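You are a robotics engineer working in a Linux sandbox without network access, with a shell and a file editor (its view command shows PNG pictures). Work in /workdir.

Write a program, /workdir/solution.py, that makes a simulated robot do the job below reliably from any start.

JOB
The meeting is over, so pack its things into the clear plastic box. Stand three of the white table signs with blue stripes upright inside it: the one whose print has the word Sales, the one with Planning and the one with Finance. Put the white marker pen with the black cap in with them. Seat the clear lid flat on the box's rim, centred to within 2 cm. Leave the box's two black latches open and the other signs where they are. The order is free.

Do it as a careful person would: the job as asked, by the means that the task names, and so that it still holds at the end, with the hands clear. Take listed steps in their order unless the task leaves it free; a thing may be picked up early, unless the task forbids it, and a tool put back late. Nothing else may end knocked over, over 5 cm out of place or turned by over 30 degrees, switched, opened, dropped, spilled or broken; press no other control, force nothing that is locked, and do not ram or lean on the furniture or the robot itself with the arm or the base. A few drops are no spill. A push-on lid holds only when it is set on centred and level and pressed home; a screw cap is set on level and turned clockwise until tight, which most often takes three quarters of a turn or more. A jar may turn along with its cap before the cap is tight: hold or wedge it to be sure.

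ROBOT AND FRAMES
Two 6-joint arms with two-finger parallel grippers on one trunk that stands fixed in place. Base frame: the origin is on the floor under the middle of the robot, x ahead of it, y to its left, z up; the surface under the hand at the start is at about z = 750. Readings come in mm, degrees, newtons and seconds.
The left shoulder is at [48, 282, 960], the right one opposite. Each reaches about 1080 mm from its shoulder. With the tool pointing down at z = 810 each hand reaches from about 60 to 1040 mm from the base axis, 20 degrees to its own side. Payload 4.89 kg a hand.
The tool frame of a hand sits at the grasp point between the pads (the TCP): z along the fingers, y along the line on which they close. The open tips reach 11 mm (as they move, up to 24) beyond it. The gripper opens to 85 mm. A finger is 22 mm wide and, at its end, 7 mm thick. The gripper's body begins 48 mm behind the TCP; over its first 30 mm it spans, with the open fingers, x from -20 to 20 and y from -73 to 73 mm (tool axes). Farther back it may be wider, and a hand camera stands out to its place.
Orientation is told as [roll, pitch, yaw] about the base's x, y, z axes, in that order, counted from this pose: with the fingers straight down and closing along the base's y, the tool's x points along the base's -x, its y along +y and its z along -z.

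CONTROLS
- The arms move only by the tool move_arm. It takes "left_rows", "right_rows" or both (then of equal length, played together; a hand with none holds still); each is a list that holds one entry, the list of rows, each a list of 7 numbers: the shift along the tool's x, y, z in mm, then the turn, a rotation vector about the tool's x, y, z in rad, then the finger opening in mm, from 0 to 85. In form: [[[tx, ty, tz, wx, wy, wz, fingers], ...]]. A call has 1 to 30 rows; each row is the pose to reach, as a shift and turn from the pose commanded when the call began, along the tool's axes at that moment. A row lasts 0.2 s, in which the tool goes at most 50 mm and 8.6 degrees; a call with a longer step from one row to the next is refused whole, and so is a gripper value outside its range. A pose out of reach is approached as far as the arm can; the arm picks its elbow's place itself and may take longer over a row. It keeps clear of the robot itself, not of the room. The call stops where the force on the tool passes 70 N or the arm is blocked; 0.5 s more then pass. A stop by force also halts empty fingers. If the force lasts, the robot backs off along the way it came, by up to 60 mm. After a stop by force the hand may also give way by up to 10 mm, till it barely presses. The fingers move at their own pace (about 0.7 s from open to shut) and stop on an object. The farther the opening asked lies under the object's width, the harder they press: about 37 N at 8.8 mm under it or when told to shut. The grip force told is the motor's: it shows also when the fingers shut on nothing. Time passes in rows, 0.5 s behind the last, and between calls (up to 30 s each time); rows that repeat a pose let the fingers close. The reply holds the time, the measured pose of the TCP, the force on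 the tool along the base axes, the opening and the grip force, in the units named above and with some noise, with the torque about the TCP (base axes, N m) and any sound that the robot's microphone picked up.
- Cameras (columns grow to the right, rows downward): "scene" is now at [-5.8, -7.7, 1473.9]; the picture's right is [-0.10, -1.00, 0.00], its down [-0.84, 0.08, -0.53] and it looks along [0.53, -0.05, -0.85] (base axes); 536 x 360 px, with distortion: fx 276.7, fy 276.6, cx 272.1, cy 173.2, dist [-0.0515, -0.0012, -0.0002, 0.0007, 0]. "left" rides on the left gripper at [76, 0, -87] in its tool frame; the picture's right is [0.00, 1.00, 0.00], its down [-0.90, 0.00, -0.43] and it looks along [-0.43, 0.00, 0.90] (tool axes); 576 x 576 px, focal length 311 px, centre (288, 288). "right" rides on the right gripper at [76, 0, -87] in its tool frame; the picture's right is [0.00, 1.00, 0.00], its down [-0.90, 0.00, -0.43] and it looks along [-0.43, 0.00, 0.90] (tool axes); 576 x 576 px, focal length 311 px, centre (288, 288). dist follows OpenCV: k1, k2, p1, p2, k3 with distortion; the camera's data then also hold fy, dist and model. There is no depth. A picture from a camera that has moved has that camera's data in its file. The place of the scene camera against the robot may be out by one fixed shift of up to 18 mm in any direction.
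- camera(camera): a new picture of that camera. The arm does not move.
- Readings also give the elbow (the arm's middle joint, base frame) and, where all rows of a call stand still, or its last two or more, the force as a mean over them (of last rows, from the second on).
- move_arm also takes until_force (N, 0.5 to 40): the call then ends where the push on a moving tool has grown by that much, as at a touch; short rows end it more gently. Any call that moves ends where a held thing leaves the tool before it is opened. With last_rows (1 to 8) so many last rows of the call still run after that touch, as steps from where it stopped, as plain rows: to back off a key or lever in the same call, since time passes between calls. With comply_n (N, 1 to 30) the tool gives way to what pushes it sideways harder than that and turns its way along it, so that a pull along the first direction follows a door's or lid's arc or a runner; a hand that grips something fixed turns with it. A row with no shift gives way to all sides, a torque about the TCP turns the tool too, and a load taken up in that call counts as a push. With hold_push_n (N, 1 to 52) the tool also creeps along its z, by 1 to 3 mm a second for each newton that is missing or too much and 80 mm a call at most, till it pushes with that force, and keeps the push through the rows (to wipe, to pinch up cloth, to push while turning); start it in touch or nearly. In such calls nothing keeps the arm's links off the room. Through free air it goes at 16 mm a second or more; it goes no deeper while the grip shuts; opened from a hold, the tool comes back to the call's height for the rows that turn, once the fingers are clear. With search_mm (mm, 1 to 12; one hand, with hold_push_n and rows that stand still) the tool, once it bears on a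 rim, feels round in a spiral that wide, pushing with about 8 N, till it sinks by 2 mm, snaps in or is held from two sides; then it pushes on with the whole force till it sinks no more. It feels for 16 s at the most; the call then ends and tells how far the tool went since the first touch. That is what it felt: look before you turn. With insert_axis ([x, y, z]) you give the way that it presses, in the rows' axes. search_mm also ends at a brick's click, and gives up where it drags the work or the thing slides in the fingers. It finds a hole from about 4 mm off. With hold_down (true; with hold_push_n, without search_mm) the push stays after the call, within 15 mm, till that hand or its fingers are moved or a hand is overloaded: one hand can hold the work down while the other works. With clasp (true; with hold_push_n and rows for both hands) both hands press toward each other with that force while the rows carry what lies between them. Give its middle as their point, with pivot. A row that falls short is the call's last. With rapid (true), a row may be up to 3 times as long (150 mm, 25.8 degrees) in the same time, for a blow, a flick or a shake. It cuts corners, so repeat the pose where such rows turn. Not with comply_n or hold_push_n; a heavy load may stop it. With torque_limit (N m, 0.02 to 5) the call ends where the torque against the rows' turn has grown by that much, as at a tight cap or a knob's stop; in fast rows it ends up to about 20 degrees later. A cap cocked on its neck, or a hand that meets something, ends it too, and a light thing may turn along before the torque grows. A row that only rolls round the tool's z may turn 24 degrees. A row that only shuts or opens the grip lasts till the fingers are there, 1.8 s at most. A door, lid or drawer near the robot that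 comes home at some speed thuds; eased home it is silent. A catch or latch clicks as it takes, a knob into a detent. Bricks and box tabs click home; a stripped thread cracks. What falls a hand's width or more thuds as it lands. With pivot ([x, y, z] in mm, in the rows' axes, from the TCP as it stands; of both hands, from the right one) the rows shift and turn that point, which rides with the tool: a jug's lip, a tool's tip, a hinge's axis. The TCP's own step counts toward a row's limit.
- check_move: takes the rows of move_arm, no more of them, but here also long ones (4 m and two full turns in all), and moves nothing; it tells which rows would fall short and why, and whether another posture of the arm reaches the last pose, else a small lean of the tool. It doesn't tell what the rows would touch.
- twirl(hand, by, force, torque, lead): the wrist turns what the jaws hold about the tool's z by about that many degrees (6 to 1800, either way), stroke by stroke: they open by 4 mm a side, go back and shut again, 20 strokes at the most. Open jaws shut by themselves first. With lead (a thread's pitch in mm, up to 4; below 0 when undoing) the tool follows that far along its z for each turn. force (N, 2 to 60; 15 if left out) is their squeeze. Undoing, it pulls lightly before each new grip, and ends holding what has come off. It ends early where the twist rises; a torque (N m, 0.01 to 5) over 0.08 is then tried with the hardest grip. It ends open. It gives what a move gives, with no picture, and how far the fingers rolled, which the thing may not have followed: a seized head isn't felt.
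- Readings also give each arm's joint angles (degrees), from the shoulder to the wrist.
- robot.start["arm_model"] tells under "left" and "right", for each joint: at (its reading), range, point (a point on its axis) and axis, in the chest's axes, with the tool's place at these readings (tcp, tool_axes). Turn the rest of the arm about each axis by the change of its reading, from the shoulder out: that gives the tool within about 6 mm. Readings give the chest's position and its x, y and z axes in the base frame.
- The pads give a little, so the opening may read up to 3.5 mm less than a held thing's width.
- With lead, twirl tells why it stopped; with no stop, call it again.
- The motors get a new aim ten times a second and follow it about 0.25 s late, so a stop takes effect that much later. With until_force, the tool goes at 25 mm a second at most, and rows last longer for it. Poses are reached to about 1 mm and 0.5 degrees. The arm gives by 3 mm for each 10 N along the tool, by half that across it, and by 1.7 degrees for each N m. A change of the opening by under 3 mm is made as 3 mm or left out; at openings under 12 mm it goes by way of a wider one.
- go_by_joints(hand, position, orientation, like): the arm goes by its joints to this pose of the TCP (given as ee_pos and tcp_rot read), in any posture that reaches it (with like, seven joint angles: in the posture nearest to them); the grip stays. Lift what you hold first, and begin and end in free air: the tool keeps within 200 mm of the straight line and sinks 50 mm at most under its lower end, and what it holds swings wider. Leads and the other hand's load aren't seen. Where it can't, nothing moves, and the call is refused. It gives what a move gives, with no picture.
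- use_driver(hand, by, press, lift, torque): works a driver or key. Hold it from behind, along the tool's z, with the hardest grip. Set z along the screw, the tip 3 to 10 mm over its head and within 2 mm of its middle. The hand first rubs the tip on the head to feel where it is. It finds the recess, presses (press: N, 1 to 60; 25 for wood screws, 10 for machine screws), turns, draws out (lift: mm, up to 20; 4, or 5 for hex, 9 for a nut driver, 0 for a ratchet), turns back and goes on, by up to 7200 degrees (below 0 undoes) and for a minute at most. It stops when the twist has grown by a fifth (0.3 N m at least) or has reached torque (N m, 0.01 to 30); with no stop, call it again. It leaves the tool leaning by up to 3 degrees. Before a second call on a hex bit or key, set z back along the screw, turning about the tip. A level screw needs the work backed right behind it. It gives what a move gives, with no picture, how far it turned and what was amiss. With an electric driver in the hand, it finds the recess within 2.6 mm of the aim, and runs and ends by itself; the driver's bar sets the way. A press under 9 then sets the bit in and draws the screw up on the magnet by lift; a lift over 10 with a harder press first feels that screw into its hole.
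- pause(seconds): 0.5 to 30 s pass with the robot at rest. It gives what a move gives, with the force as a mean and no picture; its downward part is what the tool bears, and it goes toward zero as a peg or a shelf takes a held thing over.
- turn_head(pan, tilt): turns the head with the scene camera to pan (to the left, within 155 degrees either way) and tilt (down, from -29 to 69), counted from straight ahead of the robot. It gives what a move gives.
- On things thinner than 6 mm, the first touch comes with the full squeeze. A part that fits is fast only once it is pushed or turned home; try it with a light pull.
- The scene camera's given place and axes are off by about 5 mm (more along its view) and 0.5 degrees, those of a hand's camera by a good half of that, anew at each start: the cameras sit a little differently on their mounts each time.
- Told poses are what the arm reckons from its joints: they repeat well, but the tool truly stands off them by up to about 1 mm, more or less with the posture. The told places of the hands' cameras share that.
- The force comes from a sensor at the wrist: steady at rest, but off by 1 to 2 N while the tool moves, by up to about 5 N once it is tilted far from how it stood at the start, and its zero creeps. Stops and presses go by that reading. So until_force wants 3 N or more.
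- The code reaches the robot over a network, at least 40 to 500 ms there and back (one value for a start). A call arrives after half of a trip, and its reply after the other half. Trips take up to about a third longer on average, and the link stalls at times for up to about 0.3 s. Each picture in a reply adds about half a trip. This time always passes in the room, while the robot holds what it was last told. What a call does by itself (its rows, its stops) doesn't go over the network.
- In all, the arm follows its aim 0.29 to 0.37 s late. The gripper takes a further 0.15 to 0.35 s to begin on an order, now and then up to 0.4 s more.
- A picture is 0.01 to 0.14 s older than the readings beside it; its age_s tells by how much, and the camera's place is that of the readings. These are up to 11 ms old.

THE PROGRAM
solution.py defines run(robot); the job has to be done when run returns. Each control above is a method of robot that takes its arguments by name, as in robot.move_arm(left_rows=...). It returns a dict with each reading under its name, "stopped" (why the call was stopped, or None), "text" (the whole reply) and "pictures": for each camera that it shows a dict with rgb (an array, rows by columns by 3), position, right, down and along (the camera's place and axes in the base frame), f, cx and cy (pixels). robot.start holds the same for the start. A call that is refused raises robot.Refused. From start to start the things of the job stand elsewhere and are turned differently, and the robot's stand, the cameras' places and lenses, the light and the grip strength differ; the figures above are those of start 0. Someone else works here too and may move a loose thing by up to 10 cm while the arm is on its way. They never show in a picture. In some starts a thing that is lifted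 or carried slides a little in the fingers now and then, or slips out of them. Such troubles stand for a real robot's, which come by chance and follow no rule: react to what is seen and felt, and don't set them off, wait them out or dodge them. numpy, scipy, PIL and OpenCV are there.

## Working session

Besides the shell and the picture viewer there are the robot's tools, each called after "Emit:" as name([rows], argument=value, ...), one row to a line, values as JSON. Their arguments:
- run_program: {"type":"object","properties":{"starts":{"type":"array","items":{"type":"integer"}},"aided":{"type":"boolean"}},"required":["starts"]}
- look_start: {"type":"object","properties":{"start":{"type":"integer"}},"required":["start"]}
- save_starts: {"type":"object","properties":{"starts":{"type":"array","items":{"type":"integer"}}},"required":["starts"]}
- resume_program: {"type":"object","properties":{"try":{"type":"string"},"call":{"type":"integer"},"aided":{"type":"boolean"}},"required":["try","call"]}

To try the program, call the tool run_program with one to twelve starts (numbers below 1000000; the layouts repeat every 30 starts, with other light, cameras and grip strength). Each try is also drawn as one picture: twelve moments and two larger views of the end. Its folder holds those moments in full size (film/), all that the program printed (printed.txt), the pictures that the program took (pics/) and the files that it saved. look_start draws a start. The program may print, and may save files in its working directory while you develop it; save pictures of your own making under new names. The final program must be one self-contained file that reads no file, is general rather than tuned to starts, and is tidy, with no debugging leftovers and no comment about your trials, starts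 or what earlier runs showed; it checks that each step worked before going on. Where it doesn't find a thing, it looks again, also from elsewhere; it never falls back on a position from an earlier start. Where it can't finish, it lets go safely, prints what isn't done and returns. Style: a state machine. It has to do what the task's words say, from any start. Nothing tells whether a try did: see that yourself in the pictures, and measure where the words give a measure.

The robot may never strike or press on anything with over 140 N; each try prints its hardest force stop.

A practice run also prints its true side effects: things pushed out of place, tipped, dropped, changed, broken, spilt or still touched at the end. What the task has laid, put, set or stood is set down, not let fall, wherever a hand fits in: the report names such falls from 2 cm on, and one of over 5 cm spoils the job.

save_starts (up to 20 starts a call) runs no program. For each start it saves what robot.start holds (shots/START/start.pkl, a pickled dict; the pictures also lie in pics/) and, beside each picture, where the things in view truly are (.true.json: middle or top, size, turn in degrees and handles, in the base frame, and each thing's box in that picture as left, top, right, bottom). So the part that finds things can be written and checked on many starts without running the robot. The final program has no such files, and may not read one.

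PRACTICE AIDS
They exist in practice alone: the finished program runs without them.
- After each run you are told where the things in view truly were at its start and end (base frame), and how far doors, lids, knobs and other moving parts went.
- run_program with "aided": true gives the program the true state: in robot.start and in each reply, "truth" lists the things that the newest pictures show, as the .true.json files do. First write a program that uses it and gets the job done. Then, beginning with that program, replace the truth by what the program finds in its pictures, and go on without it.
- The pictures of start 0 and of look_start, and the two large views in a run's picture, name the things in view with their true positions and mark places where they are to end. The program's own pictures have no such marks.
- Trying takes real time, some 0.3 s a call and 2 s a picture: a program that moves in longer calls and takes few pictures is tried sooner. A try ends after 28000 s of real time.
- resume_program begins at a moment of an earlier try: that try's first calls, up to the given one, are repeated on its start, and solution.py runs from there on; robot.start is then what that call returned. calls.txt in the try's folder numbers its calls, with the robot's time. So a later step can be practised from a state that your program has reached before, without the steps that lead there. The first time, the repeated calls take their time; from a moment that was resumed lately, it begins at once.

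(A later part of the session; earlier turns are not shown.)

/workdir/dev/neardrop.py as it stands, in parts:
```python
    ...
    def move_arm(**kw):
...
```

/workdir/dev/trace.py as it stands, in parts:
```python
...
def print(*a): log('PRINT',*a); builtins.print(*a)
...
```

```bash
cd /workdir && cat src/p3_plan.py
```

```text
# ---------------------------------------------------------------- planning

MARGIN, SNUG_MARGIN = 7.0, 2.0
CARRY_HEIGHT = DESK + BOX_RIM + 45
LOW_CARRY, EDGE_ROOM = 33.0, 160.0
HELD_WIDTH = {"sign": 4.0, "pen": 2 * PEN_RADIUS, "lid": RIDGE_WIDTH}
SNUG_OPENING = {"sign": 24.0, "pen": 26.0, "lid": 38.0}
LOOK_HEIGHT = DESK + 175
SIGHT = np.array([0.0, -0.26, 0.9656])
OPACITY = {"sign": 25, "pen": 0, "lid": 4, "box": 6, "screen": 40, "shelf": 40, "stand": 40}
PRINT_LINE = 0.5
LID_ROLL, LID_HOVER = 16.0, 30.0
RIGHTING_TILT, RIGHTING_OPENING = 26.0, 12.0


@dataclass
class Grip:
    """A way to take a thing. Both frames are the tool's in the thing's: as the fingers shut, and when lifted."""
    cost: float
    opening: float
    reach: np.ndarray
    hold: np.ndarray
    by_foot: bool = False
    slack: float = 8.0   # how far short of its depth the hand may be stopped by a touch
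    sag: float = 0.0     # extra carrying height, since a thing held off its middle may swing down in the pads
    cocked: float = 0.0  # extra opening until the lift, since the desk may keep a sign from lining up with the pads


def sign_grips():
    """Pinches of the top edge and, for a sign that has fallen over, of the foot."""
    for along, flip, pitch in itertools.product(
            (0, -30, 30, -60, 60, -80, 80, -90, 90), (0, 180), (0, -15, 15, -30, 30, -42, 42)):
        hand, cost = turn("z", flip) @ turn("y", pitch) @ DOWN, abs(along) / 12 + abs(pitch) / 8
        for roll in (0, -10, 10, -18, 18, -26, 26, -33, 33, -38, 38):
            edge, pads = shift(along, 0, SIGN_TOP - 15), hand @ shift(z=-10 if roll else 0)
            yield Grip(cost + abs(roll) / 2.2, 34.0, edge @ turn("x", roll) @ pads, edge @ pads,
                       sag=abs(along) / 3, cocked=0.4 * abs(roll))
        for side, roll in itertools.product((-1, 1), (0, 10, 20, 30, -10, -20)) if abs(pitch) <= 15 else ():
            overlap = 14 - 11 * np.sin(np.radians(abs(pitch)))
            edge = shift(along, side * (SIGN_FOOT - overlap / 2), 2) @ turn("x", -90 * side)
            pads = hand @ shift(z=overlap / 2 - tip_reach(4))
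            reach = edge @ turn("x", -side * roll) @ pads
            yield Grip(cost + max(roll / 2.2, -roll), 30.0, reach, edge @ pads, by_foot=True,
                       sag=abs(along) / 3, cocked=0.2 * abs(roll))


def pen_grips():
    """Grips across the pen, with the fingertips just clear of what it lies on."""
    for along, flip, pitch, roll in itertools.product(
            (0, -18, 18, -36, 36, -50, 50), (0, 180), (0, -15, 15, -30, 30, -45, 45), (0, -8, 8, -14, 14, -19, 19)):
        hand = turn("x", roll) @ turn("z", flip) @ turn("y", pitch) @ DOWN
        corners = [(x, y, 0) for x in (-11, 11) for y in (-23, 23)]
        beyond = (PEN_RADIUS - 1.0 + apply(hand, corners)[:, 2].min()) / -hand[2, 2]
        tool = shift(along, 0, PEN_RADIUS) @ hand @ shift(z=beyond - tip_reach(2 * PEN_RADIUS))
        yield Grip(abs(along) / 9 + abs(pitch) / 7 + abs(roll) / 2.5, 34.0, tool, tool, sag=abs(along) + 20)


def lid_grips():
    """Pinches of the ridge round the lid. The outer finger reaches its lower edge, so that the lid does not droop.

    Those with less roll are for the low side of a leaning lid, where the desk is in that finger's way.
    """
    for side, flip, along, roll in itertools.product(
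            (0, 90, 180, 270), (0, 180), (0, -30, 30, -60, 60), (LID_ROLL, LID_ROLL / 2, 0)):
        edge = LID_HALF[0 if side % 180 else 1] - RIDGE_WIDTH / 2
        tool = shift(along, edge, 11) @ turn("x", -roll) @ DOWN
        outer, inner = apply(tool, [(0, y * (RIDGE_WIDTH / 2 + 2), tip_reach(RIDGE_WIDTH)) for y in (1, -1)])[:, 2]
        tool = turn("z", side) @ tool @ shift(z=min(outer, inner - LID_PANEL) / -tool[2, 2]) @ turn("z", flip)
        cost = abs(along) / 3 + (25 if side % 180 else 0) + 2 * (LID_ROLL - roll)
        yield Grip(cost, 42.0, tool, tool, slack=4.5 if roll == LID_ROLL else 6.5)


def side_steps():
    """Level ways, straight or round one corner, to a place at which a thing may be raised."""
    for x, y in itertools.product(range(-140, 141, 35), range(-440, 441, 40)):
        if x or y:
            yield np.array([(x, y)], float)
        if abs(x) > 50 and abs(y) > 100:
            yield np.array([(0, y), (x, y)], float)


SIDE_STEPS = list(side_steps())
GRIPS = {"sign": list(sign_grips()), "pen": list(pen_grips()), "lid": list(lid_grips())}


@dataclass
class Plan:
    """How one arm takes a thing and where it sets it down."""
    arm: Arm
    thing: Thing
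    grip: Grip
    opening: float
    grasp: np.ndarray
    hover: np.ndarray = None
    exit: list = None
    goal: np.ndarray = None
    setting: np.ndarray = None
    barred: list = field(default_factory=list)  # setting poses that are out of reach or have failed
    setbacks: int = 0

    def retreat(self, start, over):
        """The way of the opened hand from where it let go; it slides off a foot before it rises."""
        return [backed(start, 25), backed(start, 50), moved(backed(start, 50), z=170)] if self.grip.by_foot else [over]


def riding(frames, points):
    return points @ frames[:, :3, :3].transpose(0, 2, 1) + frames[:, None, :3, 3]


def least_gap(points, radii, things):
    """For each row of balls, their least distance from the things."""
    distance = np.full(points.shape[0] * points.shape[1], 500.0)
    for thing in things:
        distance = np.minimum(distance, thing.distance(points.reshape(-1, 3)))
    return (distance.reshape(points.shape[:2]) - radii).min(1)


def tightness(room):
    return 0.7 * np.maximum(0.0, 16 - room)


class Planner:
    """Chooses grips, places and ways that keep an arm and its load clear while the other arm is parked."""

    def __init__(self, arms, things, screen, box):
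        self.arms, self.things, self.screen, self.box = arms, things, screen, box
        self.partner_body = {arm: spatial.KDTree(other.parked_body()) for arm, other in zip(arms, arms[::-1])}

    def obstacles(self, target=None):
        return [thing for thing in self.things if thing is not target and not thing.lost]

    def inside_desk(self, points):
        """How far each point lies within the desk's edges."""
        level = apply(inverse(self.screen.frame), points)[..., :2]
        return np.minimum(level - DESK_LOW, DESK_HIGH - level).min(-1)

    def leeway(self, load):
        """How much nearer than usual the load may come to the screen: the lid has to go where the box stands."""
        if load.kind != "lid" or self.box.lost:
            return 0.0
        balls = BALLS["lid"]
        over_box = apply(self.box.frame @ shift(z=LID_SEAT + LID_HOVER), balls[:, :3])
        return max(0.0, MARGIN + 3 - least_gap(over_box[None], balls[:, 3], [self.screen])[0])

    def clearance(self, arm, poses, opening, target=None, hold=None):
        """Free room at each pose, far below zero out of reach.

        The fingers may touch the target; with a hold, the target rides along with the hand
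        and has to stay over the desk.
        """
        frames = frames_of(np.atleast_2d(poses))
        lower, upper, reached, _ = arm.links(frames)
        room = np.full(len(frames), -1000.0)
        if not reached.any():
            return room
        frames, lower, upper = frames[reached], lower[reached], upper[reached]
        others = self.obstacles(target)
        hand, fingers = hand_balls(opening, arm.mount[:3, 3]), finger_balls(opening)
        palms, tips = riding(frames, hand[:, :3]), riding(frames, fingers[:, :3])
        above_tips = fingers[:, 2] < fingers[:, 2].max() - 1
        gaps = [least_gap(palms, hand[:, 3], self.obstacles() if hold is None else others),
                least_gap(tips[:, above_tips], fingers[above_tips, 3], others),
                least_gap(lower, LINK_RADIUS, others),
                (palms[..., 2] - hand[:, 3]).min(1) - DESK,
                (tips[..., 2] - fingers[:, 3]).min(1) - DESK + 20,
                lower[..., 2].min(1) - LINK_RADIUS - DESK]
        body = [palms[:, hand[:, 3] > 15], lower]
        if hold is not None:
            load = BALLS[target.kind]
            points = riding(frames @ inverse(hold), load[:, :3])
            gaps.append(least_gap(points, load[:, 3], [other for other in others if other is not self.screen]))
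            gaps.append(least_gap(points, load[:, 3], [self.screen]) + self.leeway(target))
            gaps.append(np.linalg.norm(points[:, ::3, None] - upper[:, None], axis=3).min((1, 2)) - LINK_RADIUS - 30)
            gaps.append(self.inside_desk(points.mean(1)) + 10)
            body.append(points[:, ::3])
        gaps.append(self.partner_body[arm].query(np.concatenate(body, 1))[0].min(1) - 2 * LINK_RADIUS - 25)
        room[reached] = np.minimum.reduce(gaps)
        return room

    def path_room(self, arm, waypoints, opening, target=None, hold=None):
        return self.clearance(arm, sample_path(waypoints, 12, 4), opening, target, hold).min()

    def routes(self, arm, start, goal, opening, target=None, hold=None):
        """The free ways from the start to the goal as lists of waypoints, the shortest first."""
        ends = self.clearance(arm, [start, goal], opening, target, hold)
        if ends[1] < -2:
            return
        wanted = min(20.0, ends[1] - 2, max(ends[0], -20) - 2)
        ways = [[goal]]
        for height in max(start[2], goal[2]) + np.array([0, 50, 110, 190]):
            up, over = at_height(start, height), at_height(goal, height)
            ways.append([up, over, goal])
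            for back in (70, 170):
                ways.append([moved(up, x=-back), moved(over, x=-back), moved(goal, x=-back), goal])
                ways.append([moved(start, x=-back), moved(up, x=-back), over, goal])
            for x in (480, 600):
                ways.append([up, np.r_[x, arm.side * 220, height, (start[3:] + goal[3:]) / 2], over, goal])
        for way in ways:
            if hold is not None:
                way = about([start, *way], inverse(hold)[:3, 3])
            if self.path_room(arm, [start, *way], opening, target, hold) >= wanted:
                yield way

    def hidden(self, thing, eye, heights=(0.15, 0.55)):
        """How much stands between the eye and the thing, at these parts of its height."""
        points = apply(thing.frame, [(along * EXTENTS[thing.kind], 0, up * HEIGHTS[thing.kind])
                                     for along in np.linspace(-0.6, 0.6, 5) for up in heights])
        rays = (eye + (points - eye) * np.linspace(0.1, 0.9, 30)[:, None, None]).reshape(-1, 3)
        return sum(OPACITY[other.kind] * np.mean((other.distance(rays) < 5).reshape(30, -1).any(0))
                   for other in self.obstacles(thing))

    def looks(self, thing, distance, slant):
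        """Arms and free poses whose camera sees the thing's face at about this slant, the best first."""
        sights = []
        for bearing, elevation in itertools.product(np.arange(0, 360, 22.5) + heading(thing.frame), range(42, 83, 8)):
            toward = (turn("z", bearing) @ turn("y", -elevation))[:3, 0]
            eye = thing.middle + distance * toward
            hidden = self.hidden(thing, eye) if thing.name else 5 * self.hidden(thing, eye, [PRINT_LINE])
            stale = sum(15 * max(0, 1 - np.linalg.norm(eye - old) / (0.9 * distance)) for old in thing.eyes)
            cost = (abs(np.degrees(np.arccos(abs(toward @ thing.face))) - slant) / 4 + max(0, 50 - elevation) / 6
                    + 3 * abs(toward @ thing.frame[:3, 0]) + hidden + stale)
            sights.append((cost, bearing, eye, toward))
        sights.sort(key=lambda sight: sight[0])
        options = []
        for arm in self.arms:
            costs, poses = [], []
            for (cost, bearing, eye, toward), spin in itertools.product(sights[:48], range(0, 360, 45)):
                frame = turn("z", bearing + spin) @ DOWN
                line = frame[:3, :3] @ arm.mount[:3, :3] @ SIGHT
                axis = np.cross(toward, line)
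                angle = np.arctan2(np.linalg.norm(axis), -toward @ line)
                frame[:3, :3] = Rotation.from_rotvec(axis / np.sinc(angle / np.pi)).as_matrix() @ frame[:3, :3]
                frame[:3, 3] = eye - frame[:3, :3] @ arm.mount[:3, 3]
                costs.append(cost + np.degrees(angle) / 12)
                poses.append(pose_of(frame))
            for cost, pose, room in zip(costs, poses, self.clearance(arm, poses, OPEN)):
                if room >= 25 and pose[2] >= LOOK_HEIGHT:
                    pose = arm.unwound(pose)
                    travel = np.linalg.norm(pose[:3] - arm.aim[:3]) / 250 + abs(pose[5] - arm.aim[5]) / 60
                    options.append((cost + travel, arm, pose))
        return [option[1:] for option in sorted(options, key=lambda option: option[0])]

    def can_take(self, arm, thing, frames):
        """For each frame, whether the arm could take the thing there with a plain grip and lift it."""
        able = np.zeros(len(frames), bool)
        for grip in (grip for grip in GRIPS[thing.kind] if not grip.cost and not grip.by_foot):
            poses = np.array([pose_of(frame) for frame in frames @ grip.reach]).reshape(-1, 6)
            able |= np.all([self.clearance(arm, moved(poses, z=rise), grip.opening, thing) >= MARGIN
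                            for rise in (0, CARRY_HEIGHT - DESK)], 0)
        return able

    def free_places(self, thing):
        """Costs and frames of roomy places on the desk at which the thing could be put down.

        What is the right way up already may have to change hands, so it goes where both arms can take it.
        """
        frames = np.array([self.screen.frame @ standing(x, y, yaw, 0) for x in range(-660, 500, 60)
                           for y in range(150, 560, 50) for yaw in range(0, 180, 30)])
        points = riding(frames, BALLS[thing.kind][::2, :3])
        room = np.minimum(least_gap(points + [0, 0, 5], 0, self.obstacles(thing)), self.inside_desk(points).min(1))
        frames, room = frames[room >= 30], room[room >= 30]
        costs = np.linalg.norm(frames[:, :2, 3] - thing.place[:2], axis=1) / 100 + np.maximum(0, 90 - room) / 8
        if len(frames) and lean(thing.frame) < 5:
            costs += sum(20 * ~self.can_take(arm, thing, frames) for arm in self.arms)
        return [(costs[k], frames[k]) for k in np.argsort(costs)[:250]]

    def settings(self, arm, thing, grip, start, goals):
        """Cost, goal and hand's pose for each free way to set the held thing down, the best first."""
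        attitudes = [np.eye(4)]
        if grip.by_foot:
            attitudes = [tipped(np.sign(grip.hold[1, 3]) * RIGHTING_TILT)]
        elif thing.kind == "pen":
            attitudes = [shift(z=PEN_RADIUS) @ turn("x", roll) @ shift(z=-PEN_RADIUS) for roll in range(-27, 28, 9)]
        options = []
        for (cost, goal), flip, attitude in itertools.product(goals, (0, 180), attitudes):
            tool = goal @ turn("z", flip) @ attitude @ grip.hold
            slant = abs(np.degrees(np.arcsin(tool[2, 1]))) if thing.kind == "pen" else 0
            if slant < 20:
                options.append((cost + slant / 5, goal, pose_of(tool)))
        if not options:
            return []
        poses = arm.unwound([pose for _, _, pose in options], start)
        rises = np.array([CARRY_HEIGHT + grip.sag - goal[2, 3] for _, goal, _ in options])
        low = moved(poses, z=LID_HOVER if thing.kind == "lid" else 12 * grip.by_foot)
        opening = RIGHTING_OPENING if grip.by_foot else grip.opening - 4
        room = self.clearance(arm, low, opening, thing, grip.hold)
        for part in (0.5, 1.0):
            free = room >= MARGIN - 2
            if free.any():
                raised = poses[free] + np.outer(part * rises[free], [0, 0, 1, 0, 0, 0])
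                room[free] = np.minimum(room[free], self.clearance(arm, raised, opening, thing, grip.hold))
        found = [(cost + tightness(free) + abs(pose[5] - start[5]) / 60, goal, pose)
                 for (cost, goal, _), pose, free in zip(options, poses, room) if free >= MARGIN - 2]
        return sorted(found, key=lambda option: option[0])

    def carries(self, arm, thing, grip, start, goal, setting):
        """The free ways that bring the held thing over its goal."""
        top = moved(setting, z=CARRY_HEIGHT + grip.sag - goal[2, 3])
        return self.routes(arm, start, top, HELD_WIDTH[thing.kind], thing, grip.hold)

    def transfer(self, thing, goals, by_foot, snug):
        """The cheapest plan that takes the thing to one of the goals, or None. A snug one needs less room."""
        grips = [grip for grip in GRIPS[thing.kind] if grip.by_foot == by_foot]
        opening, margin = (SNUG_OPENING[thing.kind], SNUG_MARGIN) if snug else (grips[0].opening, MARGIN)
        frames = thing.frame @ np.array([grip.reach for grip in grips])
        poses = np.array([pose_of(frame) for frame in frames])
        costs = np.array([grip.cost for grip in grips])
        if thing.kind == "lid":
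            tips = lattice([0], [-opening / 2 - FINGER_END, opening / 2 + FINGER_END], [tip_reach(opening)], 0)
            in_desk = DESK - riding(frames, tips[:, :3])[..., 2].min(1)
            costs += 20 * np.maximum(0, in_desk + 1 - [grip.slack for grip in grips])
        for miss in thing.misses:
            costs += 10 * np.maximum(0, 1 - np.linalg.norm(np.c_[poses[:, :3] - miss[:3],
                                                                 wrap(poses[:, 3:] - miss[3:])], axis=1) / 30)
        ranked = []
        for arm in self.arms:
            room = self.clearance(arm, poses, opening, thing)
            total = costs + (1 + 5 * snug) * tightness(room) + np.linalg.norm(thing.place[:2] - arm.base[:2]) / 150
            ranked += [(total[k], k, arm) for k in np.flatnonzero((room >= margin) & (frames[:, 2, 2] < -0.3))]
        best, best_cost, cheapest_goal = None, np.inf, min((cost for cost, _ in goals), default=np.inf)
        for cost, k, arm in sorted(ranked, key=lambda entry: entry[0])[:40 if len(goals) > 50 else 400]:
            if cost + cheapest_goal >= best_cost:
                break
            plan = Plan(arm, thing, grips[k], opening, arm.unwound(poses[k]))
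            settings = [s for s in self.settings(arm, thing, plan.grip, plan.grasp, goals) if cost + s[0] < best_cost]
            if settings and self.add_approach(plan, margin) and self.add_exit(plan):
                for extra, goal, setting in settings[:3]:
                    if next(self.carries(arm, thing, plan.grip, plan.exit[-1], goal, setting), None):
                        plan.goal, plan.setting, best, best_cost = goal, setting, plan, cost + extra - 1.5
                        break
        return best

    def add_approach(self, plan, margin):
        """Find a pose over the thing from which the open hand can go straight to it."""
        slanted = backed(plan.grasp, min(110 / -frames_of(plan.grasp)[2, 2], 170))
        for hover in (slanted, moved(plan.grasp, z=110)):
            if self.path_room(plan.arm, [hover, plan.grasp], plan.opening, plan.thing) >= margin - 1:
                plan.hover = hover
                return True
        return False

    def add_exit(self, plan):
        """Find a way to bring the gripped thing up to carrying height. Near the desk's edge it is kept low."""
        thing, grasp = plan.thing, plan.grasp
        level = pose_of(thing.frame @ plan.grip.hold)
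        level[5] = grasp[5] + wrap(level[5] - grasp[5])
        rise = max(CARRY_HEIGHT + plan.grip.sag - thing.lowest, 45)
        ways, costs = [[moved(level, z=25), moved(level, z=rise)]], [0.0]
        for legs in SIDE_STEPS:
            near = legs[0] * min(1, 110 / np.linalg.norm(legs[0]))
            ways.append([moved(grasp, *near / 6, 8), moved(grasp, *near / 2, 24),
                         *(moved(level, *leg, LOW_CARRY) for leg in legs), moved(level, *legs[-1], rise)])
            costs.append(2 + 2 * len(legs) + np.linalg.norm(legs[-1]) / 40)
        ends = np.array([way[-2:] for way in ways])
        costs += 0.3 * np.maximum(0, EDGE_ROOM - self.inside_desk(thing.middle + ends[:, 1, :3] - level[:3]))
        held = HELD_WIDTH[thing.kind], thing, plan.grip.hold
        first, best = self.clearance(plan.arm, grasp, *held)[0], np.inf

        def lack(room):
            return max(0, 12 - np.min(room))

        for k in np.argsort(costs):
            if costs[k] + 3 * lack(first) >= best:
                break
            low, high = self.clearance(plan.arm, ends[k], *held)
            if high < MARGIN or costs[k] + 3 * lack(low) >= best:
                continue
            room = self.clearance(plan.arm, sample_path([grasp, *ways[k]], 10, 4), *held)
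            cost = costs[k] + 3 * lack(room) + lack(room[len(room) // 2:])
            if cost < best and room.min() > min(first, 0) - 5:
                plan.exit, best = ways[k], cost
        return plan.exit is not None
```

```bash
cd /workdir && cat src/p2_arm.py
```

```text
# ---------------------------------------------------------------- arms

TOOL_LENGTH, WRIST_LINK, WRIST_OFFSET, UPPER_ARM, FOREARM = 242.0, 100.0, 134.0, 425.0, 392.0
UPPER_OFFSET, LINK_RADIUS, WRIST_LIMIT = 138.0, 56.0, 168.0
OPEN, FINGER_END = 85.0, 7.0
ROWS_PER_CALL = 30
DRIFT_GAIN = np.array([0.8, 0.8, 0.8, 0.3, 0.3, 0.3])


class Setback(Exception):
    """A step did not go as it should."""


def tip_reach(opening):
    """How far the fingertips stand beyond the grasp point."""
    return float(np.sqrt(57.15 ** 2 - (opening / 2 - 4.9) ** 2) - 32.7)


def finger_balls(opening):
    half, tip = opening / 2, tip_reach(opening)
    return np.r_[lattice([-7, 0, 7], [-half - 4, half + 4], tip - np.array([4, 12, 20, 28, 36]), 4),
                 lattice([-5, 5], [-half - 8, half + 8], tip - np.array([20, 30]), 6)]


def hand_balls(opening, camera):
    """Balls that fill the gripper behind its pads, in the tool frame."""
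    half, tip = opening / 2, tip_reach(opening)
    joint = np.array([half + 18, tip - 46])
    knuckle = np.array([np.interp(opening, [0, 30, 85], [53, 58, 64]),
                        np.interp(opening, [0, 30, 85], [-57, -62, -80])])
    links = np.r_[np.linspace(joint, knuckle, 6), np.linspace(knuckle, [30, -88], 4)[1:]]
    ring = [(27 * np.cos(a), 27 * np.sin(a), -108, 12) for a in np.arange(12) * np.pi / 6]
    return np.r_[[(x, side * y, z, 9) for y, z in links for x in (-9, 9) for side in (-1, 1)],
                 lattice([0], [-22, 0, 22], [-67, -88], 20), ring,
                 lattice([0], [0], np.arange(-135, -230, -22), 41),
                 lattice([-41], [0], [-90, -105], 21),
                 [(*(camera + [8, 0, -10]), 22), (55, 0, -110, 11)]]


def camera_frame(picture):
    frame = np.eye(4)
    frame[:3] = np.c_[picture["right"], picture["down"], picture["along"], picture["position"]]
    return frame


class Link:
    """The robot, with its newest readings."""

    def __init__(self, robot):
        self.robot = robot
        self.last = dict(robot.start)

    def call(self, control, **arguments):
        try:
            reply = getattr(self.robot, control)(**arguments)
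        except self.robot.Refused as refusal:
            raise Setback(f"{control} was refused: {refusal}") from refusal
        self.last.update(reply)
        return reply


class Arm:
    """One arm: what it reads, where its links lie at a pose, and its moves."""

    def __init__(self, link, name):
        self.link, self.name = link, name
        self.side = 1 if name == "left" else -1
        start = link.last
        self.base = np.array(start["arm_model"][name]["point"][0]) + start["chest position"]
        self.park = np.array([400.0, self.side * 560, 1150, 0, 0, 0])
        self.opening = OPEN
        self.aim = self.park
        self.aim = self.pose
        self.mount = inverse(self.frame) @ camera_frame(start["pictures"][name])
        self.lens_steps, self.lens_error = np.zeros(6), np.eye(4)
        self.load, self.load_width = None, 0.0

    @property
    def pose(self):
        pose = np.r_[self.link.last[self.name + "_ee_pos"], self.link.last[self.name + "_tcp_rot"]]
        pose[5] = self.aim[5] + wrap(pose[5] - self.aim[5])
        return pose

    @property
    def frame(self):
        return frames_of(self.pose)

    @property
    def width(self):
        return float(self.link.last[self.name + "_gripper_width"])

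    @property
    def arrived(self):
        error = self.pose - self.aim
        return np.linalg.norm(error[:3]) < 15 and np.linalg.norm(error[3:]) < 5

    @property
    def holding(self):
        return self.load is not None and self.width > 0.4 * self.load_width

    def links(self, frames):
        """For these tool frames: points along the lower and the upper arm, whether in reach, and the last joint."""
        axis = frames[:, :3, 2]
        wrist = frames[:, :3, 3] - TOOL_LENGTH * axis
        out = wrist - self.base
        radius = np.maximum(np.hypot(out[:, 0], out[:, 1]), WRIST_OFFSET + 1)
        swing = np.arctan2(out[:, 1], out[:, 0]) + self.side * np.arcsin(WRIST_OFFSET / radius)
        ahead = np.c_[np.cos(swing), np.sin(swing), np.zeros(len(swing))]
        across = np.c_[-ahead[:, 1], ahead[:, 0], ahead[:, 2]]
        link = np.cross(axis, across)
        bend = np.linalg.norm(link, axis=1)
        link /= np.maximum(bend, 1e-6)[:, None]
        knee = wrist - WRIST_LINK * link
        far, high = ((knee - self.base) * ahead).sum(1), knee[:, 2] - self.base[2]
        span = np.hypot(far, high)
        slope = np.arctan2(high, far) + np.arccos(np.clip(
            (UPPER_ARM ** 2 + span ** 2 - FOREARM ** 2) / (2 * UPPER_ARM * span), -1, 1))
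        elbow = self.base + UPPER_ARM * (np.cos(slope)[:, None] * ahead + np.sin(slope)[:, None] * [0, 0, 1])
        end = knee + self.side * WRIST_OFFSET * across
        tool_x = frames[:, :3, 0]
        twist = np.degrees(np.arctan2((np.cross(link, tool_x) * axis).sum(1), -(link * tool_x).sum(1)))
        reached = ((span < UPPER_ARM + FOREARM - 12) & (span > 150) & (far > 60) & (bend > 0.55)
                   & (np.abs(twist) < WRIST_LIMIT))
        lower = [wrist, wrist - 25 * axis, (wrist + knee) / 2, knee, knee - 25 * link, (knee + end) / 2, end]
        lower += [end + (elbow - end) * part for part in np.linspace(0.14, 1, 7)]
        shoulder = self.base - self.side * UPPER_OFFSET * across
        upper = [(shoulder + self.base) / 2] + [shoulder + (elbow - self.base) * part for part in np.linspace(0, 1, 8)]
        return np.stack(lower, 1), np.stack(upper, 1), reached, twist

    def parked_body(self):
        """Points that fill the parked hand and arm, each to about the radius of a link."""
        frame = frames_of(self.park)
        lower, upper, _, _ = self.links(frame[None])
        return np.r_[apply(frame, [(0, 0, z) for z in (-25, -70, -130, -190)] + [(55, 0, -95)]), lower[0], upper[0]]

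    def unwound(self, poses, start=None):
        """The same poses, their yaws counted so that the way there keeps the last joint in its range."""
        both = np.vstack([self.aim if start is None else start, poses])
        bearings = np.degrees(np.arctan2(both[:, 1] - self.base[1], both[:, 0] - self.base[0]))
        twists = self.links(frames_of(both))[3]
        yaws = both[0, 5] + wrap(bearings - bearings[0]) + twists - twists[0]
        both[:, 5] = yaws + wrap(both[:, 5] - yaws)
        return both[1:].reshape(np.shape(poses))

    def rows(self, poses):
        steps = inverse(frames_of(self.aim)) @ frames_of(poses)
        rows = np.c_[steps[:, :3, 3], Rotation.from_matrix(steps[:, :3, :3]).as_rotvec(),
                     np.full(len(poses), self.opening)]
        return {self.name + "_rows": [rows.tolist()]}

    def reaches(self, waypoints):
        """Whether the robot itself says that it can go this way, as far as one call can describe it."""
        poses = sample_path([self.aim, *waypoints], 150, 40)[:ROWS_PER_CALL]
        poses = poses[np.logical_and.accumulate(np.abs(poses[:, 5] - self.aim[5]) < 150)]
        return "every row is in reach" in self.link.call("check_move", **self.rows(poses))["text"]

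    def play(self, poses, **options):
        """Go through the poses, one a row. Returns why the arm stopped early, if it did."""
        for first in range(0, len(poses), ROWS_PER_CALL):
            part = poses[first:first + ROWS_PER_CALL]
            reply = self.link.call("move_arm", **self.rows(part), **options)
            stopped = reply["stopped"]
            nearest = np.linalg.norm(np.c_[part[:, :3] - self.pose[:3], wrap(part[:, 3:] - self.pose[3:])], axis=1)
            self.aim = part[np.argmin(nearest) if stopped else -1].copy()
            if not stopped and not self.arrived:
                self.link.call("pause", seconds=1)
            short = not stopped and not self.arrived
            if stopped or short or "out of reach" in reply["text"]:
                self.aim = self.pose
            if self.load is not None and not self.holding:
                raise Setback(f"the {self.load.name} slipped out of the fingers")
            if short:
                raise Setback(f"the {self.name} arm did not reach its pose")
            if stopped:
                return stopped
        return None

    def follow(self, waypoints, step=42.0, turn_step=6.5):
        """Travel along the waypoints, easing in and out in each call. The readings keep the aim from drifting."""
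        poses = sample_path([self.aim, *waypoints], step / 4, turn_step / 4)
        for part in np.array_split(poses, 1 + len(poses) // (3 * ROWS_PER_CALL)):
            picks, index = [], -1
            while index < len(part) - 1:
                index += min(4, len(picks) + 1, (len(part) - index) // 2)
                picks.append(index)
            stopped = self.play(part[picks])
            if stopped:
                raise Setback(f"the {self.name} arm stopped on its way: {stopped}")
            self.aim = self.aim + DRIFT_GAIN * (self.pose - self.aim)

    def feel(self, goal, force=4.0, step=4.0):
        """Creep toward the goal; True if something was touched before it."""
        return bool(self.play(sample_path([self.aim, goal], step, 1.0), until_force=force))

    def grip(self, opening):
        self.opening = opening
        self.play(np.array([self.aim, self.aim]))

    def picture(self):
        return self.link.call("camera", camera=self.name)["pictures"][self.name]
```

```bash
cd /workdir && cat src/p1_geom.py
```

```text
"""Pack three named table signs and a marker pen into the clear box and seat its lid.

The job is a state machine (class Job). SURVEY finds the things with the hands' cameras.
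CHOOSE picks the next one; INSPECT confirms its place and reads it, SEARCH looks for it
if it is gone. PLAN, APPROACH, TAKE, CARRY and SET_DOWN move it, and it counts as done
once INSPECT has seen it in its place. Any step that fails leads to RECOVER.

Lengths are in mm and angles in degrees, in the robot's base frame. A pose is
[x, y, z, roll, pitch, yaw] of a hand; a frame is a 4 x 4 matrix.
"""
import contextlib
import copy
import enum
import functools
import itertools
from dataclasses import dataclass, field

import cv2
import numpy as np
from scipy import fft, ndimage, optimize, spatial
from scipy.spatial.transform import Rotation

# ---------------------------------------------------------------- sizes of the things

DESK = 750.0

SIGN_HALF, SIGN_FOOT, SIGN_TOP = 100.0, 25.0, 107.0
PEN_HALF, PEN_RADIUS = 67.0, 9.5
BOX_FLOOR, BOX_RIM = 4.0, 140.0
FLOOR_HALF, MOUTH_HALF, RIM_HALF = (154.0, 109.0), (175.0, 130.0), (194.0, 149.0)
LID_HALF, LID_TOP, LID_PANEL = (197.0, 152.0), 16.0, 6.0
RIDGE_WIDTH = 29.0
LID_SEAT = 131.0
SIGN_LYING = 103.0

# The desk's fittings, in the frame of its pink screen: x along the screen, y toward the robot.
SCREEN_LOW, SCREEN_TOP = 147.0, 328.0
SHELF_PLACE, SHELF_RADIUS, SHELF_TOP = (-507.0, -16.0), 100.0, 155.0
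DESK_LOW, DESK_HIGH = (-760.0, 0.0), (700.0, 585.0)

# ---------------------------------------------------------------- frames and solids

DOWN = np.diag([-1.0, 1.0, -1.0, 1.0])


def shift(x=0.0, y=0.0, z=0.0):
    frame = np.eye(4)
    frame[:3, 3] = x, y, z
    return frame


def turn(axis, degrees):
    frame = np.eye(4)
    i, j = {"x": (1, 2), "y": (2, 0), "z": (0, 1)}[axis]
    c, s = np.cos(np.radians(degrees)), np.sin(np.radians(degrees))
    frame[i, i], frame[i, j], frame[j, i], frame[j, j] = c, -s, s, c
    return frame


def standing(x, y, yaw, z=DESK):
    return shift(x, y, z) @ turn("z", yaw)


def tipped(degrees):
    """A sign tipped over the edge of its foot that it then leans toward."""
    edge = -np.sign(degrees) * SIGN_FOOT
    return shift(y=edge) @ turn("x", degrees) @ shift(y=-edge)


def inverse(frame):
    return np.linalg.inv(frame)


def apply(frame, points):
    return np.asarray(points, float) @ frame[:3, :3].T + frame[:3, 3]


def heading(frame):
    return float(np.degrees(np.arctan2(frame[1, 0], frame[0, 0])))


def lean(frame):
    return float(np.degrees(np.arccos(np.clip(frame[2, 2], -1, 1))))


def wrap(angle, period=360.0):
    return (angle + period / 2) % period - period / 2


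def apart(a, b):
    """Level distance between the origins of two frames."""
    return float(np.linalg.norm(a[:2, 3] - b[:2, 3]))


def frames_of(poses):
    poses = np.asarray(poses, float)
    flat = poses.reshape(-1, 6)
    frames = np.tile(np.eye(4), (len(flat), 1, 1))
    frames[:, :3, :3] = Rotation.from_euler("xyz", flat[:, 3:], degrees=True).as_matrix()
    frames[:, :3, 3] = flat[:, :3]
    return (frames @ DOWN).reshape(poses.shape[:-1] + (4, 4))


def pose_of(frame):
    r = frame @ DOWN
    angles = np.arctan2([r[2, 1], -r[2, 0], r[1, 0]], [r[2, 2], np.hypot(r[2, 1], r[2, 2]), r[0, 0]])
    return np.r_[frame[:3, 3], np.degrees(angles)]


def moved(pose, x=0.0, y=0.0, z=0.0):
    return pose + [x, y, z, 0, 0, 0]


def at_height(pose, z):
    return moved(pose, z=z - pose[2])


def backed(pose, distance):
    """The pose drawn back along its fingers."""
    return moved(pose, *(-distance * frames_of(pose)[:3, 2]))


def sample_path(poses, step, turn_step):
    """Poses along straight legs, the first given one left out."""
    out = []
    for a, b in zip(poses[:-1], poses[1:]):
        count = max(np.linalg.norm(b[:3] - a[:3]) / step, np.linalg.norm(b[3:] - a[3:]) / turn_step, 1)
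        out.append(np.linspace(a, b, int(np.ceil(count)) + 1)[1:])
    return np.concatenate(out)


def about(waypoints, pivot):
    """The way from the first waypoint on, bent so that this point of the tool's frame goes straight."""
    waypoints = np.array(waypoints)
    waypoints[:, :3] += frames_of(waypoints)[:, :3, :3] @ pivot
    poses = sample_path(waypoints, np.inf, 15)
    poses[:, :3] -= frames_of(poses)[:, :3, :3] @ pivot
    return list(poses)


def outline_distance(x, y, half_x, half_y, corner):
    """Signed distance from a rectangle with round corners."""
    dx, dy = np.abs(x) - half_x + corner, np.abs(y) - half_y + corner
    return np.hypot(np.maximum(dx, 0), np.maximum(dy, 0)) + np.minimum(np.maximum(dx, dy), 0) - corner


def extrude(level, z, low, high):
    """Signed distance from a prism, given that from its cross-section."""
    upright = np.maximum(low - z, z - high)
    return np.hypot(np.maximum(level, 0), np.maximum(upright, 0)) + np.minimum(np.maximum(level, upright), 0)


def block(p, half_x, half_y, low, high, corner=0.0):
    return extrude(outline_distance(p[:, 0], p[:, 1], half_x, half_y, corner), p[:, 2], low, high)


def sign_solid(p):
    return np.minimum(block(p, SIGN_HALF, 2.5, 0, SIGN_TOP), block(p, SIGN_HALF, SIGN_FOOT, 0, 4))


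def pen_solid(p):
    return block(p, PEN_HALF, PEN_RADIUS + 1, 0, 2 * PEN_RADIUS + 2)


def lid_solid(p):
    edge = outline_distance(p[:, 0], p[:, 1], *LID_HALF, 35)
    ridge = np.abs(edge + RIDGE_WIDTH / 2) - RIDGE_WIDTH / 2
    return np.minimum(extrude(edge, p[:, 2], 0, LID_PANEL), extrude(ridge, p[:, 2], 0, LID_TOP))


def box_solid(p):
    x, y, z = p.T
    flare = (MOUTH_HALF[0] - FLOOR_HALF[0]) * np.clip(z / 110, 0, 1)
    wall = outline_distance(x, y, FLOOR_HALF[0] + flare, FLOOR_HALF[1] + flare, 12 + flare)
    mouth = outline_distance(x, y, *MOUTH_HALF, 30)
    rim = outline_distance(x, y, *RIM_HALF, 35)
    latch = outline_distance(np.abs(x) - 204, y, 18, 62, 4)
    lugs = outline_distance(np.abs(x) - 195, y, 12, 70, 2)
    return np.minimum.reduce([
        extrude(np.abs(wall - 2) - 2, z, 0, BOX_RIM),
        extrude(np.maximum(rim, -mouth), z, BOX_RIM - 14, BOX_RIM),
        extrude(latch, z, 88, 128),
        extrude(lugs, z, 115, BOX_RIM + 5)])


def screen_solid(p):
    return np.minimum.reduce([
        block(p + [0, 13, 0], 410, 13, SCREEN_LOW - 12, SCREEN_TOP + 4),
        block(p + [80, 11, 0], 530, 21, SCREEN_LOW - 48, SCREEN_LOW - 6),
        block(p + [-428, 11, 0], 22, 21, 0, SCREEN_LOW),
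        block(p + [575, 11, 0], 22, 21, 0, SCREEN_LOW)])


def shelf_solid(p):
    """The disc with the small things on it, and the tall canister at its back."""
    disc = np.hypot(p[:, 0], p[:, 1]) - SHELF_RADIUS
    canister = np.hypot(p[:, 0] + 7, p[:, 1] + 50) - 48
    return np.minimum(extrude(disc, p[:, 2], SHELF_TOP - 18, SHELF_TOP + 28),
                      extrude(canister, p[:, 2], SHELF_TOP, SHELF_TOP + 135))


def stand_solid(p):
    """The robot's own platform and the post of its head."""
    return np.minimum(block(p, 150, 600, -100, 50), block(p, 50, 50, 0, 800, 50))


def lattice(xs, ys, zs, radius):
    return np.array([(x, y, z, radius) for x in xs for y in ys for z in zs], float)


def round_rectangle(half_x, half_y, corner, spacing):
    """Points along a rectangle with round corners, and their outward normals."""
    points, normals = [], []
    for k in range(4):
        long, short = (half_x, half_y) if k % 2 else (half_y, half_x)
        count = int(round(2 * (long - corner) / spacing))
        side = (np.arange(count) + 0.5) / count * 2 * (long - corner) - (long - corner)
        count = max(1, int(round(corner * np.pi / 2 / spacing)))
        angle = (np.arange(count) + 0.5) / count * np.pi / 2
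        arc = np.c_[np.cos(angle), np.sin(angle)]
        quarter = turn("z", 90 * k)[:2, :2].T
        points += [np.c_[np.full(len(side), short), side] @ quarter,
                   (arc * corner + [short - corner, long - corner]) @ quarter]
        normals += [np.tile([1.0, 0.0], (len(side), 1)) @ quarter, arc @ quarter]
    return np.concatenate(points), np.concatenate(normals)


def _lid_balls():
    edge = round_rectangle(LID_HALF[0] - 8, LID_HALF[1] - 8, 28, 12)[0]
    return np.r_[np.c_[edge, np.full((len(edge), 2), 8.0)],
                 lattice(np.linspace(-160, 160, 11), np.linspace(-115, 115, 9), [8], 6)]


SOLIDS = {"sign": sign_solid, "pen": pen_solid, "lid": lid_solid, "box": box_solid,
          "screen": screen_solid, "shelf": shelf_solid, "stand": stand_solid}
EXTENTS = {"sign": 150, "pen": 75, "lid": 250, "box": 290, "screen": 700, "shelf": 320, "stand": 810}
HEIGHTS = {"sign": SIGN_TOP, "pen": 2 * PEN_RADIUS, "lid": LID_TOP, "box": BOX_RIM,
           "screen": SCREEN_LOW + SCREEN_TOP, "shelf": SHELF_TOP, "hand": 0}
_SIGN_STEPS = np.linspace(2 - SIGN_HALF, SIGN_HALF - 2, 15)
BALLS = {
    "sign": np.r_[lattice(_SIGN_STEPS, [0], np.linspace(15, SIGN_TOP - 2, 6), 2),
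                  lattice(_SIGN_STEPS, [2 - SIGN_FOOT, 0, SIGN_FOOT - 2], [2], 2)],
    "pen": lattice(np.linspace(9 - PEN_HALF, PEN_HALF - 9, 13), [0], [PEN_RADIUS], PEN_RADIUS),
    "lid": _lid_balls(),
    "box": lattice([-RIM_HALF[0], RIM_HALF[0]], [-RIM_HALF[1], RIM_HALF[1]], [BOX_RIM], 0)}


@dataclass(eq=False)
class Thing:
    """Something on the desk. Its frame lies under its middle, with x along its length."""
    kind: str
    frame: np.ndarray
    name: str = ""
    lost: bool = False       # it has to be searched for
    doubted: bool = False    # a close look has to confirm its frame before anything else is done
    placed: bool = False     # it was set down by a hand, not dropped
    rechecked: bool = False  # an approach was already broken off to look at it again
    tries: int = 0
    searches: int = 0
    vanished_at: tuple = None                     # x and y of the place round which it is searched for
    mistakes: list = field(default_factory=list)  # where it was supposed to be, but was not
    eyes: list = field(default_factory=list)      # places from which it was looked for in vain
    views: list = field(default_factory=list)     # pictures of it since it last moved
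    misses: list = field(default_factory=list)    # grasp poses that did not work

    @property
    def place(self):
        return self.frame[:3, 3]

    @property
    def middle(self):
        return apply(self.frame, [0, 0, HEIGHTS[self.kind] / 2])

    @property
    def face(self):
        """The normal of the side by which it is recognised."""
        return self.frame[:3, 1 if self.kind == "sign" else 2]

    @property
    def lowest(self):
        return float((self.points()[:, 2] - BALLS[self.kind][:, 3]).min())

    def forget_looks(self):
        self.vanished_at, self.eyes, self.views = None, [], []

    def points(self):
        return apply(self.frame, BALLS[self.kind][:, :3])

    def distance(self, points):
        local = apply(inverse(self.frame), points)
        distance = np.linalg.norm(local, axis=1) - EXTENTS[self.kind]
        near = distance < 100
        distance[near] = SOLIDS[self.kind](local[near])
        return distance
```

```bash
cd /workdir && ls runs | tail -8; cat runs/076_start209/printed.txt; cat dev/calls.sh; dev/calls.sh runs/076_start209 | sed -n 1,400p | awk '{print substr($0,1,150)}' | grep -n "" | sed -n 150,260p
```

```text
076_start218
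076_start231
076_start267
077_start209
078_start203
079_start203
080_start203
081_start203
Setback in CARRY: the pen slipped out of the fingers
Setback in SET_DOWN: the Sales met something above its place
Setback in SET_DOWN: the Sales met something above its place
Setback in SET_DOWN: the Sales met something above its place
Not done: the pen is not in the box; the lid is not seated on the box.
#!/bin/bash
awk -v a=${2:-58} '$1>=a' runs/$1/calls.txt | awk '{c=substr($4,1,1); if($4=="camera")c="P"; if($4=="pause") c=" ["$1" pause t"$2"] "; if($4=="check_move") c="."; printf "%s", c; if($1%20==0) printf "<%s t%d>", $1,$2}'; echoawk: fatal: cannot open file `runs/runs/076_start209/calls.txt' for reading: No such file or directory
```

```bash
cd /workdir && dev/calls.sh 076_start209; ls runs/076_start209 runs/077_start209; head -3 runs/076_start209/calls.txt | cut -c1-300; grep -n "until_force" runs/076_start209/calls.txt | cut -c1-260 | tail -40
```

```text
P.m<60 t136>Pm.mmmmm.m [71 pause t159.9] .m.mP.mP.<80 t172>mP.mP.mP.mP.mP.mP.mP<100 t212>.mP.mP.mP.mP.mP.mP.m<120 t249>P.mP.m.mP.mP.mP.mP.m<140 t287>.mP.mP.mP.mP.mP.m.mP<160 t319>.mP.mP.mP.mP.m.mP.mP<180 t357>.mP.mP.mP.m.mP.mP.mP<200 t393>.mP.mP.m.mP.mP.mP.mP<220 t426>.mP.m.mP.mP.mP.mP.mP<240 t460>.m.mP.mP.m.mP.mPm.mm<260 t509>m.m.Pmmm.m.m.mmmm.m.<280 t565>m.mm.mmmm.mP.mm.mP.m<300 t605>.mP.mP.mP.mP.m.mP.mP<320 t652>.m.mmP.mm.mP.m.mP.mP<340 t699>.mP.m.mP.mP.m.mPm.mm<360 t744>mm.m.Pmmmmm.mP.mP.m.<380 t790>mP.mPm.mmmmm.m.P.m.P<400 t838>mmmmm.mP.mP.mP.m.mP.<420 t883>mPm.mmm.mm.Pmmmmm.mP<440 t936>.mP.m
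runs/076_start209:
calls.txt
film
film.png
pics
printed.txt
solution.py

runs/077_start209:
calls.txt
film
film.png
pics
printed.txt
solution.py
1 3.0 s move_arm
2 6.4 s move_arm
3 6.8 s check_move
```

```bash
cd /workdir && sed -n 245,296p runs/076_start209/calls.txt; cat runs/077_start209/printed.txt | head -60; cat runs/077_start209/solution.py | tail -40
```

```text
245 473.3 s camera
246 474.6 s check_move
247 479.6 s move_arm
248 480.0 s camera
249 481.3 s check_move
250 486.3 s move_arm
251 486.7 s check_move
252 490.5 s move_arm
253 490.9 s camera
254 492.2 s check_move
255 496.8 s move_arm
256 497.2 s camera
257 500.0 s move_arm
258 500.4 s check_move
259 507.0 s move_arm
260 509.0 s move_arm
261 513.6 s move_arm
262 514.0 s check_move
263 519.0 s move_arm
264 519.4 s check_move
265 519.8 s camera
266 527.3 s move_arm
267 530.0 s move_arm
268 531.7 s move_arm
269 532.1 s check_move
270 535.3 s move_arm
271 535.9 s check_move
272 539.9 s move_arm
273 540.3 s check_move
274 542.4 s move_arm
275 549.4 s move_arm
276 556.4 s move_arm
277 561.1 s move_arm
278 561.6 s check_move
279 564.5 s move_arm
280 565.2 s check_move
281 570.4 s move_arm
282 570.8 s check_move
283 573.2 s move_arm
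284 574.8 s move_arm
285 575.1 s check_move
286 576.9 s move_arm
287 579.4 s move_arm
288 581.4 s move_arm
289 583.0 s move_arm
290 583.8 s check_move
291 586.2 s move_arm
292 586.6 s camera
293 587.6 s check_move
294 591.8 s move_arm
295 596.0 s move_arm
296 596.4 s check_move
[[619.3, 167.5, 1037.0], [0.1, 0.1, 91.0], 4.0, [0.5, -0.4, -1.7], [0.1, 0.06, -0.02]] [('table sign', [620.0, 131.0, 964.0], 6, -89.0), ('marker pen', [550.0, 1030.0, 760.0], 90, -110.0), ('clear storag', [619.0, 171.0, 822.0], 0, -89.0)]
[] [('table sign', [620.0, 131.0, 964.0], 6, -89.0), ('marker pen', [550.0, 1030.0, 760.0], 90, -110.0), ('clear storag', [619.0, 171.0, 822.0], 0, -89.0)]
[] [('table sign', [620.0, 131.0, 964.0], 6, -89.0), ('marker pen', [550.0, 1030.0, 760.0], 90, -110.0), ('clear storag', [619.0, 171.0, 822.0], 0, -89.0)]
{'left_mean force': [0.34, -0.49, -0.57], 'left_torque': [0.04, 0.03, 0.0], 'right_mean force': [0.69, -0.29, -1.61], 'right_torque': [0.1, 0.05, -0.01]}
import numpy as np
def show(r):
    print([r[k] for k in ('right_ee_pos','right_tcp_rot','right_gripper_width','right_ft_force','right_torque') if k in r],[(t['name'][:12],t['centre'],t['tilt'],t['yaw']) for t in r.get('truth',[]) if t['name'] in('marker pen','clear storage box') or t['name']=='table sign' and t['centre'][2]>830])
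def run(robot):
    show(robot.start)
    show(robot.camera(camera='right'))
    show(robot.camera(camera='scene'))
    r=robot.pause(seconds=2); print({k:r[k] for k in r if 'mean' in k or 'torque' in k})
```

```bash
cd /workdir && cat > solution.py <<'EOF'
import numpy as np
def show(tag, r):
    print(tag, [r[k] for k in ('right_ee_pos','right_gripper_width','right_ft_force') if k in r], r.get('stopped'))
def truth(robot):
    r = robot.camera(camera='right')
    print('    ', [(t['name'][:12],t['centre'],t['tilt'],t['yaw']) for t in r.get('truth',[]) if t['name'] in('clear storage box',) or t['name']=='table sign' and abs(t['centre'][0]-620)<150 and abs(t['centre'][1]-160)<200])
def run(robot):
    show('start', robot.start); truth(robot)
    r = robot.move_arm(right_rows=[[[0,0,1.5*k,0,0,0,0] for k in range(1,15)]], until_force=4); show('third', r); truth(robot)
    r = robot.move_arm(right_rows=[[[0,0,0,0,0,0,30]]*2]); show('open', r); truth(robot)
    r = robot.move_arm(right_rows=[[[0,0,-15*k,0,0,0,30] for k in range(1,10)]]); show('up', r); truth(robot)
EOF
```

```text
(no output)
```

Emit:
resume_program(try="076_start209", call=267, aided=true)

```text
start 209: the program ran to its end; ended at 539 s after 7 calls; force stops 0; side effects: none; picture: runs/082_start209/film.png
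truly, at the start (base frame, mm): table sign middle [811.0, -280.0, 804.0], turned -67.0 degrees; storage box top [619.0, 171.0, 754.0], turned -89.0 degrees; table sign middle [507.0, -608.0, 804.0], turned -54.0 degrees; table sign middle [359.0, 183.0, 804.0], turned 60.0 degrees; marker pen middle [558.0, 480.0, 759.0], turned -90.0 degrees; clear box lid middle [498.0, -316.0, 758.0], turned 8.0 degrees; rim of the clear storage box top [619.0, 171.0, 881.0], turned -89.0 degrees; left latch of the clear box middle [617.0, 379.0, 860.0], turned to 158.0 degrees (shut 0.0, open 158.0); clear storage box middle [619.0, 171.0, 822.0], turned -89.0 degrees; right latch of the clear box middle [621.0, -37.0, 860.0], turned to 158.0 degrees (shut 0.0, open 158.0)
truly, at the end (base frame, mm): table sign middle [620.0, 127.0, 808.0], turned -89.0 degrees; storage box top [619.0, 171.0, 754.0], turned -89.0 degrees; table sign middle [507.0, -608.0, 804.0], turned -54.0 degrees; table sign middle [359.0, 183.0, 804.0], turned 60.0 degrees; marker pen middle [550.0, 1030.0, 760.0], turned -110.0 degrees; clear box lid middle [481.0, -322.0, 758.0], turned 10.0 degrees; rim of the clear storage box top [619.0, 171.0, 881.0], turned -89.0 degrees; clear storage box middle [619.0, 171.0, 822.0], turned -89.0 degrees; right latch of the clear box middle [621.0, -37.0, 860.0], turned to 158.0 degrees (shut 0.0, open 158.0); left latch of the clear box middle [617.0, 379.0, 860.0], turned to 158.0 degrees (shut 0.0, open 158.0)
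truly, parts that move: left latch of the clear box turns from 0 (shut) to 158 (open) degrees: 158 at the start, 158 to 158 on the way, 158 at the end; right latch of the clear box turns from 0 (shut) to 158 (open) degrees: 158 at the start, 158 to 158 on the way, 158 at the end; right cable flap turns from 0 (shut) to 100 (open) degrees: -0 at the start, -0 to -0 on the way, -0 at the end
start [[621.3, 168.4, 890.5], 4.0, [0.5, 0.4, -1.3]] stopped in row 9 (right hand): the force on the tool changed by as much as was asked; the commanded pose now lies on the row's line, as far along as the tool got
     [('table sign', [621.0, 132.0, 817.0], 5, -89.0), ('clear storag', [619.0, 171.0, 822.0], 0, -89.0)]
third [[619.8, 168.3, 888.9], 4.0, [0.8, 0.1, -0.2]] stopped in row 4 (right hand): the force on the tool changed by as much as was asked; the commanded pose now lies on the row's line, as far along as the tool got
     [('table sign', [620.0, 131.0, 816.0], 5, -89.0), ('clear storag', [619.0, 171.0, 822.0], 0, -89.0)]
open [[619.8, 168.2, 889.0], 30.1, [0.6, 0.1, -0.1]] None
     [('table sign', [620.0, 127.0, 808.0], 0, -89.0), ('clear storag', [619.0, 171.0, 822.0], 0, -89.0)]
up [[619.7, 168.1, 1023.7], 30.1, [0.4, 0.0, 0.1]] None
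     [('table sign', [620.0, 127.0, 808.0], 0, -89.0), ('clear storag', [619.0, 171.0, 822.0], 0, -89.0)]
```

```bash
cd /workdir && sed -i 's/\[0,0,1.5\*k,0,0,0,0\] for k in range(1,15)\]\], until_force=4/[0,0,4*k,0,0,0,0] for k in range(1,9)]], until_force=10/' solution.py && grep -n third solution.py
```

```text
9:    r = robot.move_arm(right_rows=[[[0,0,4*k,0,0,0,0] for k in range(1,9)]], until_force=10); show('third', r); truth(robot)
```

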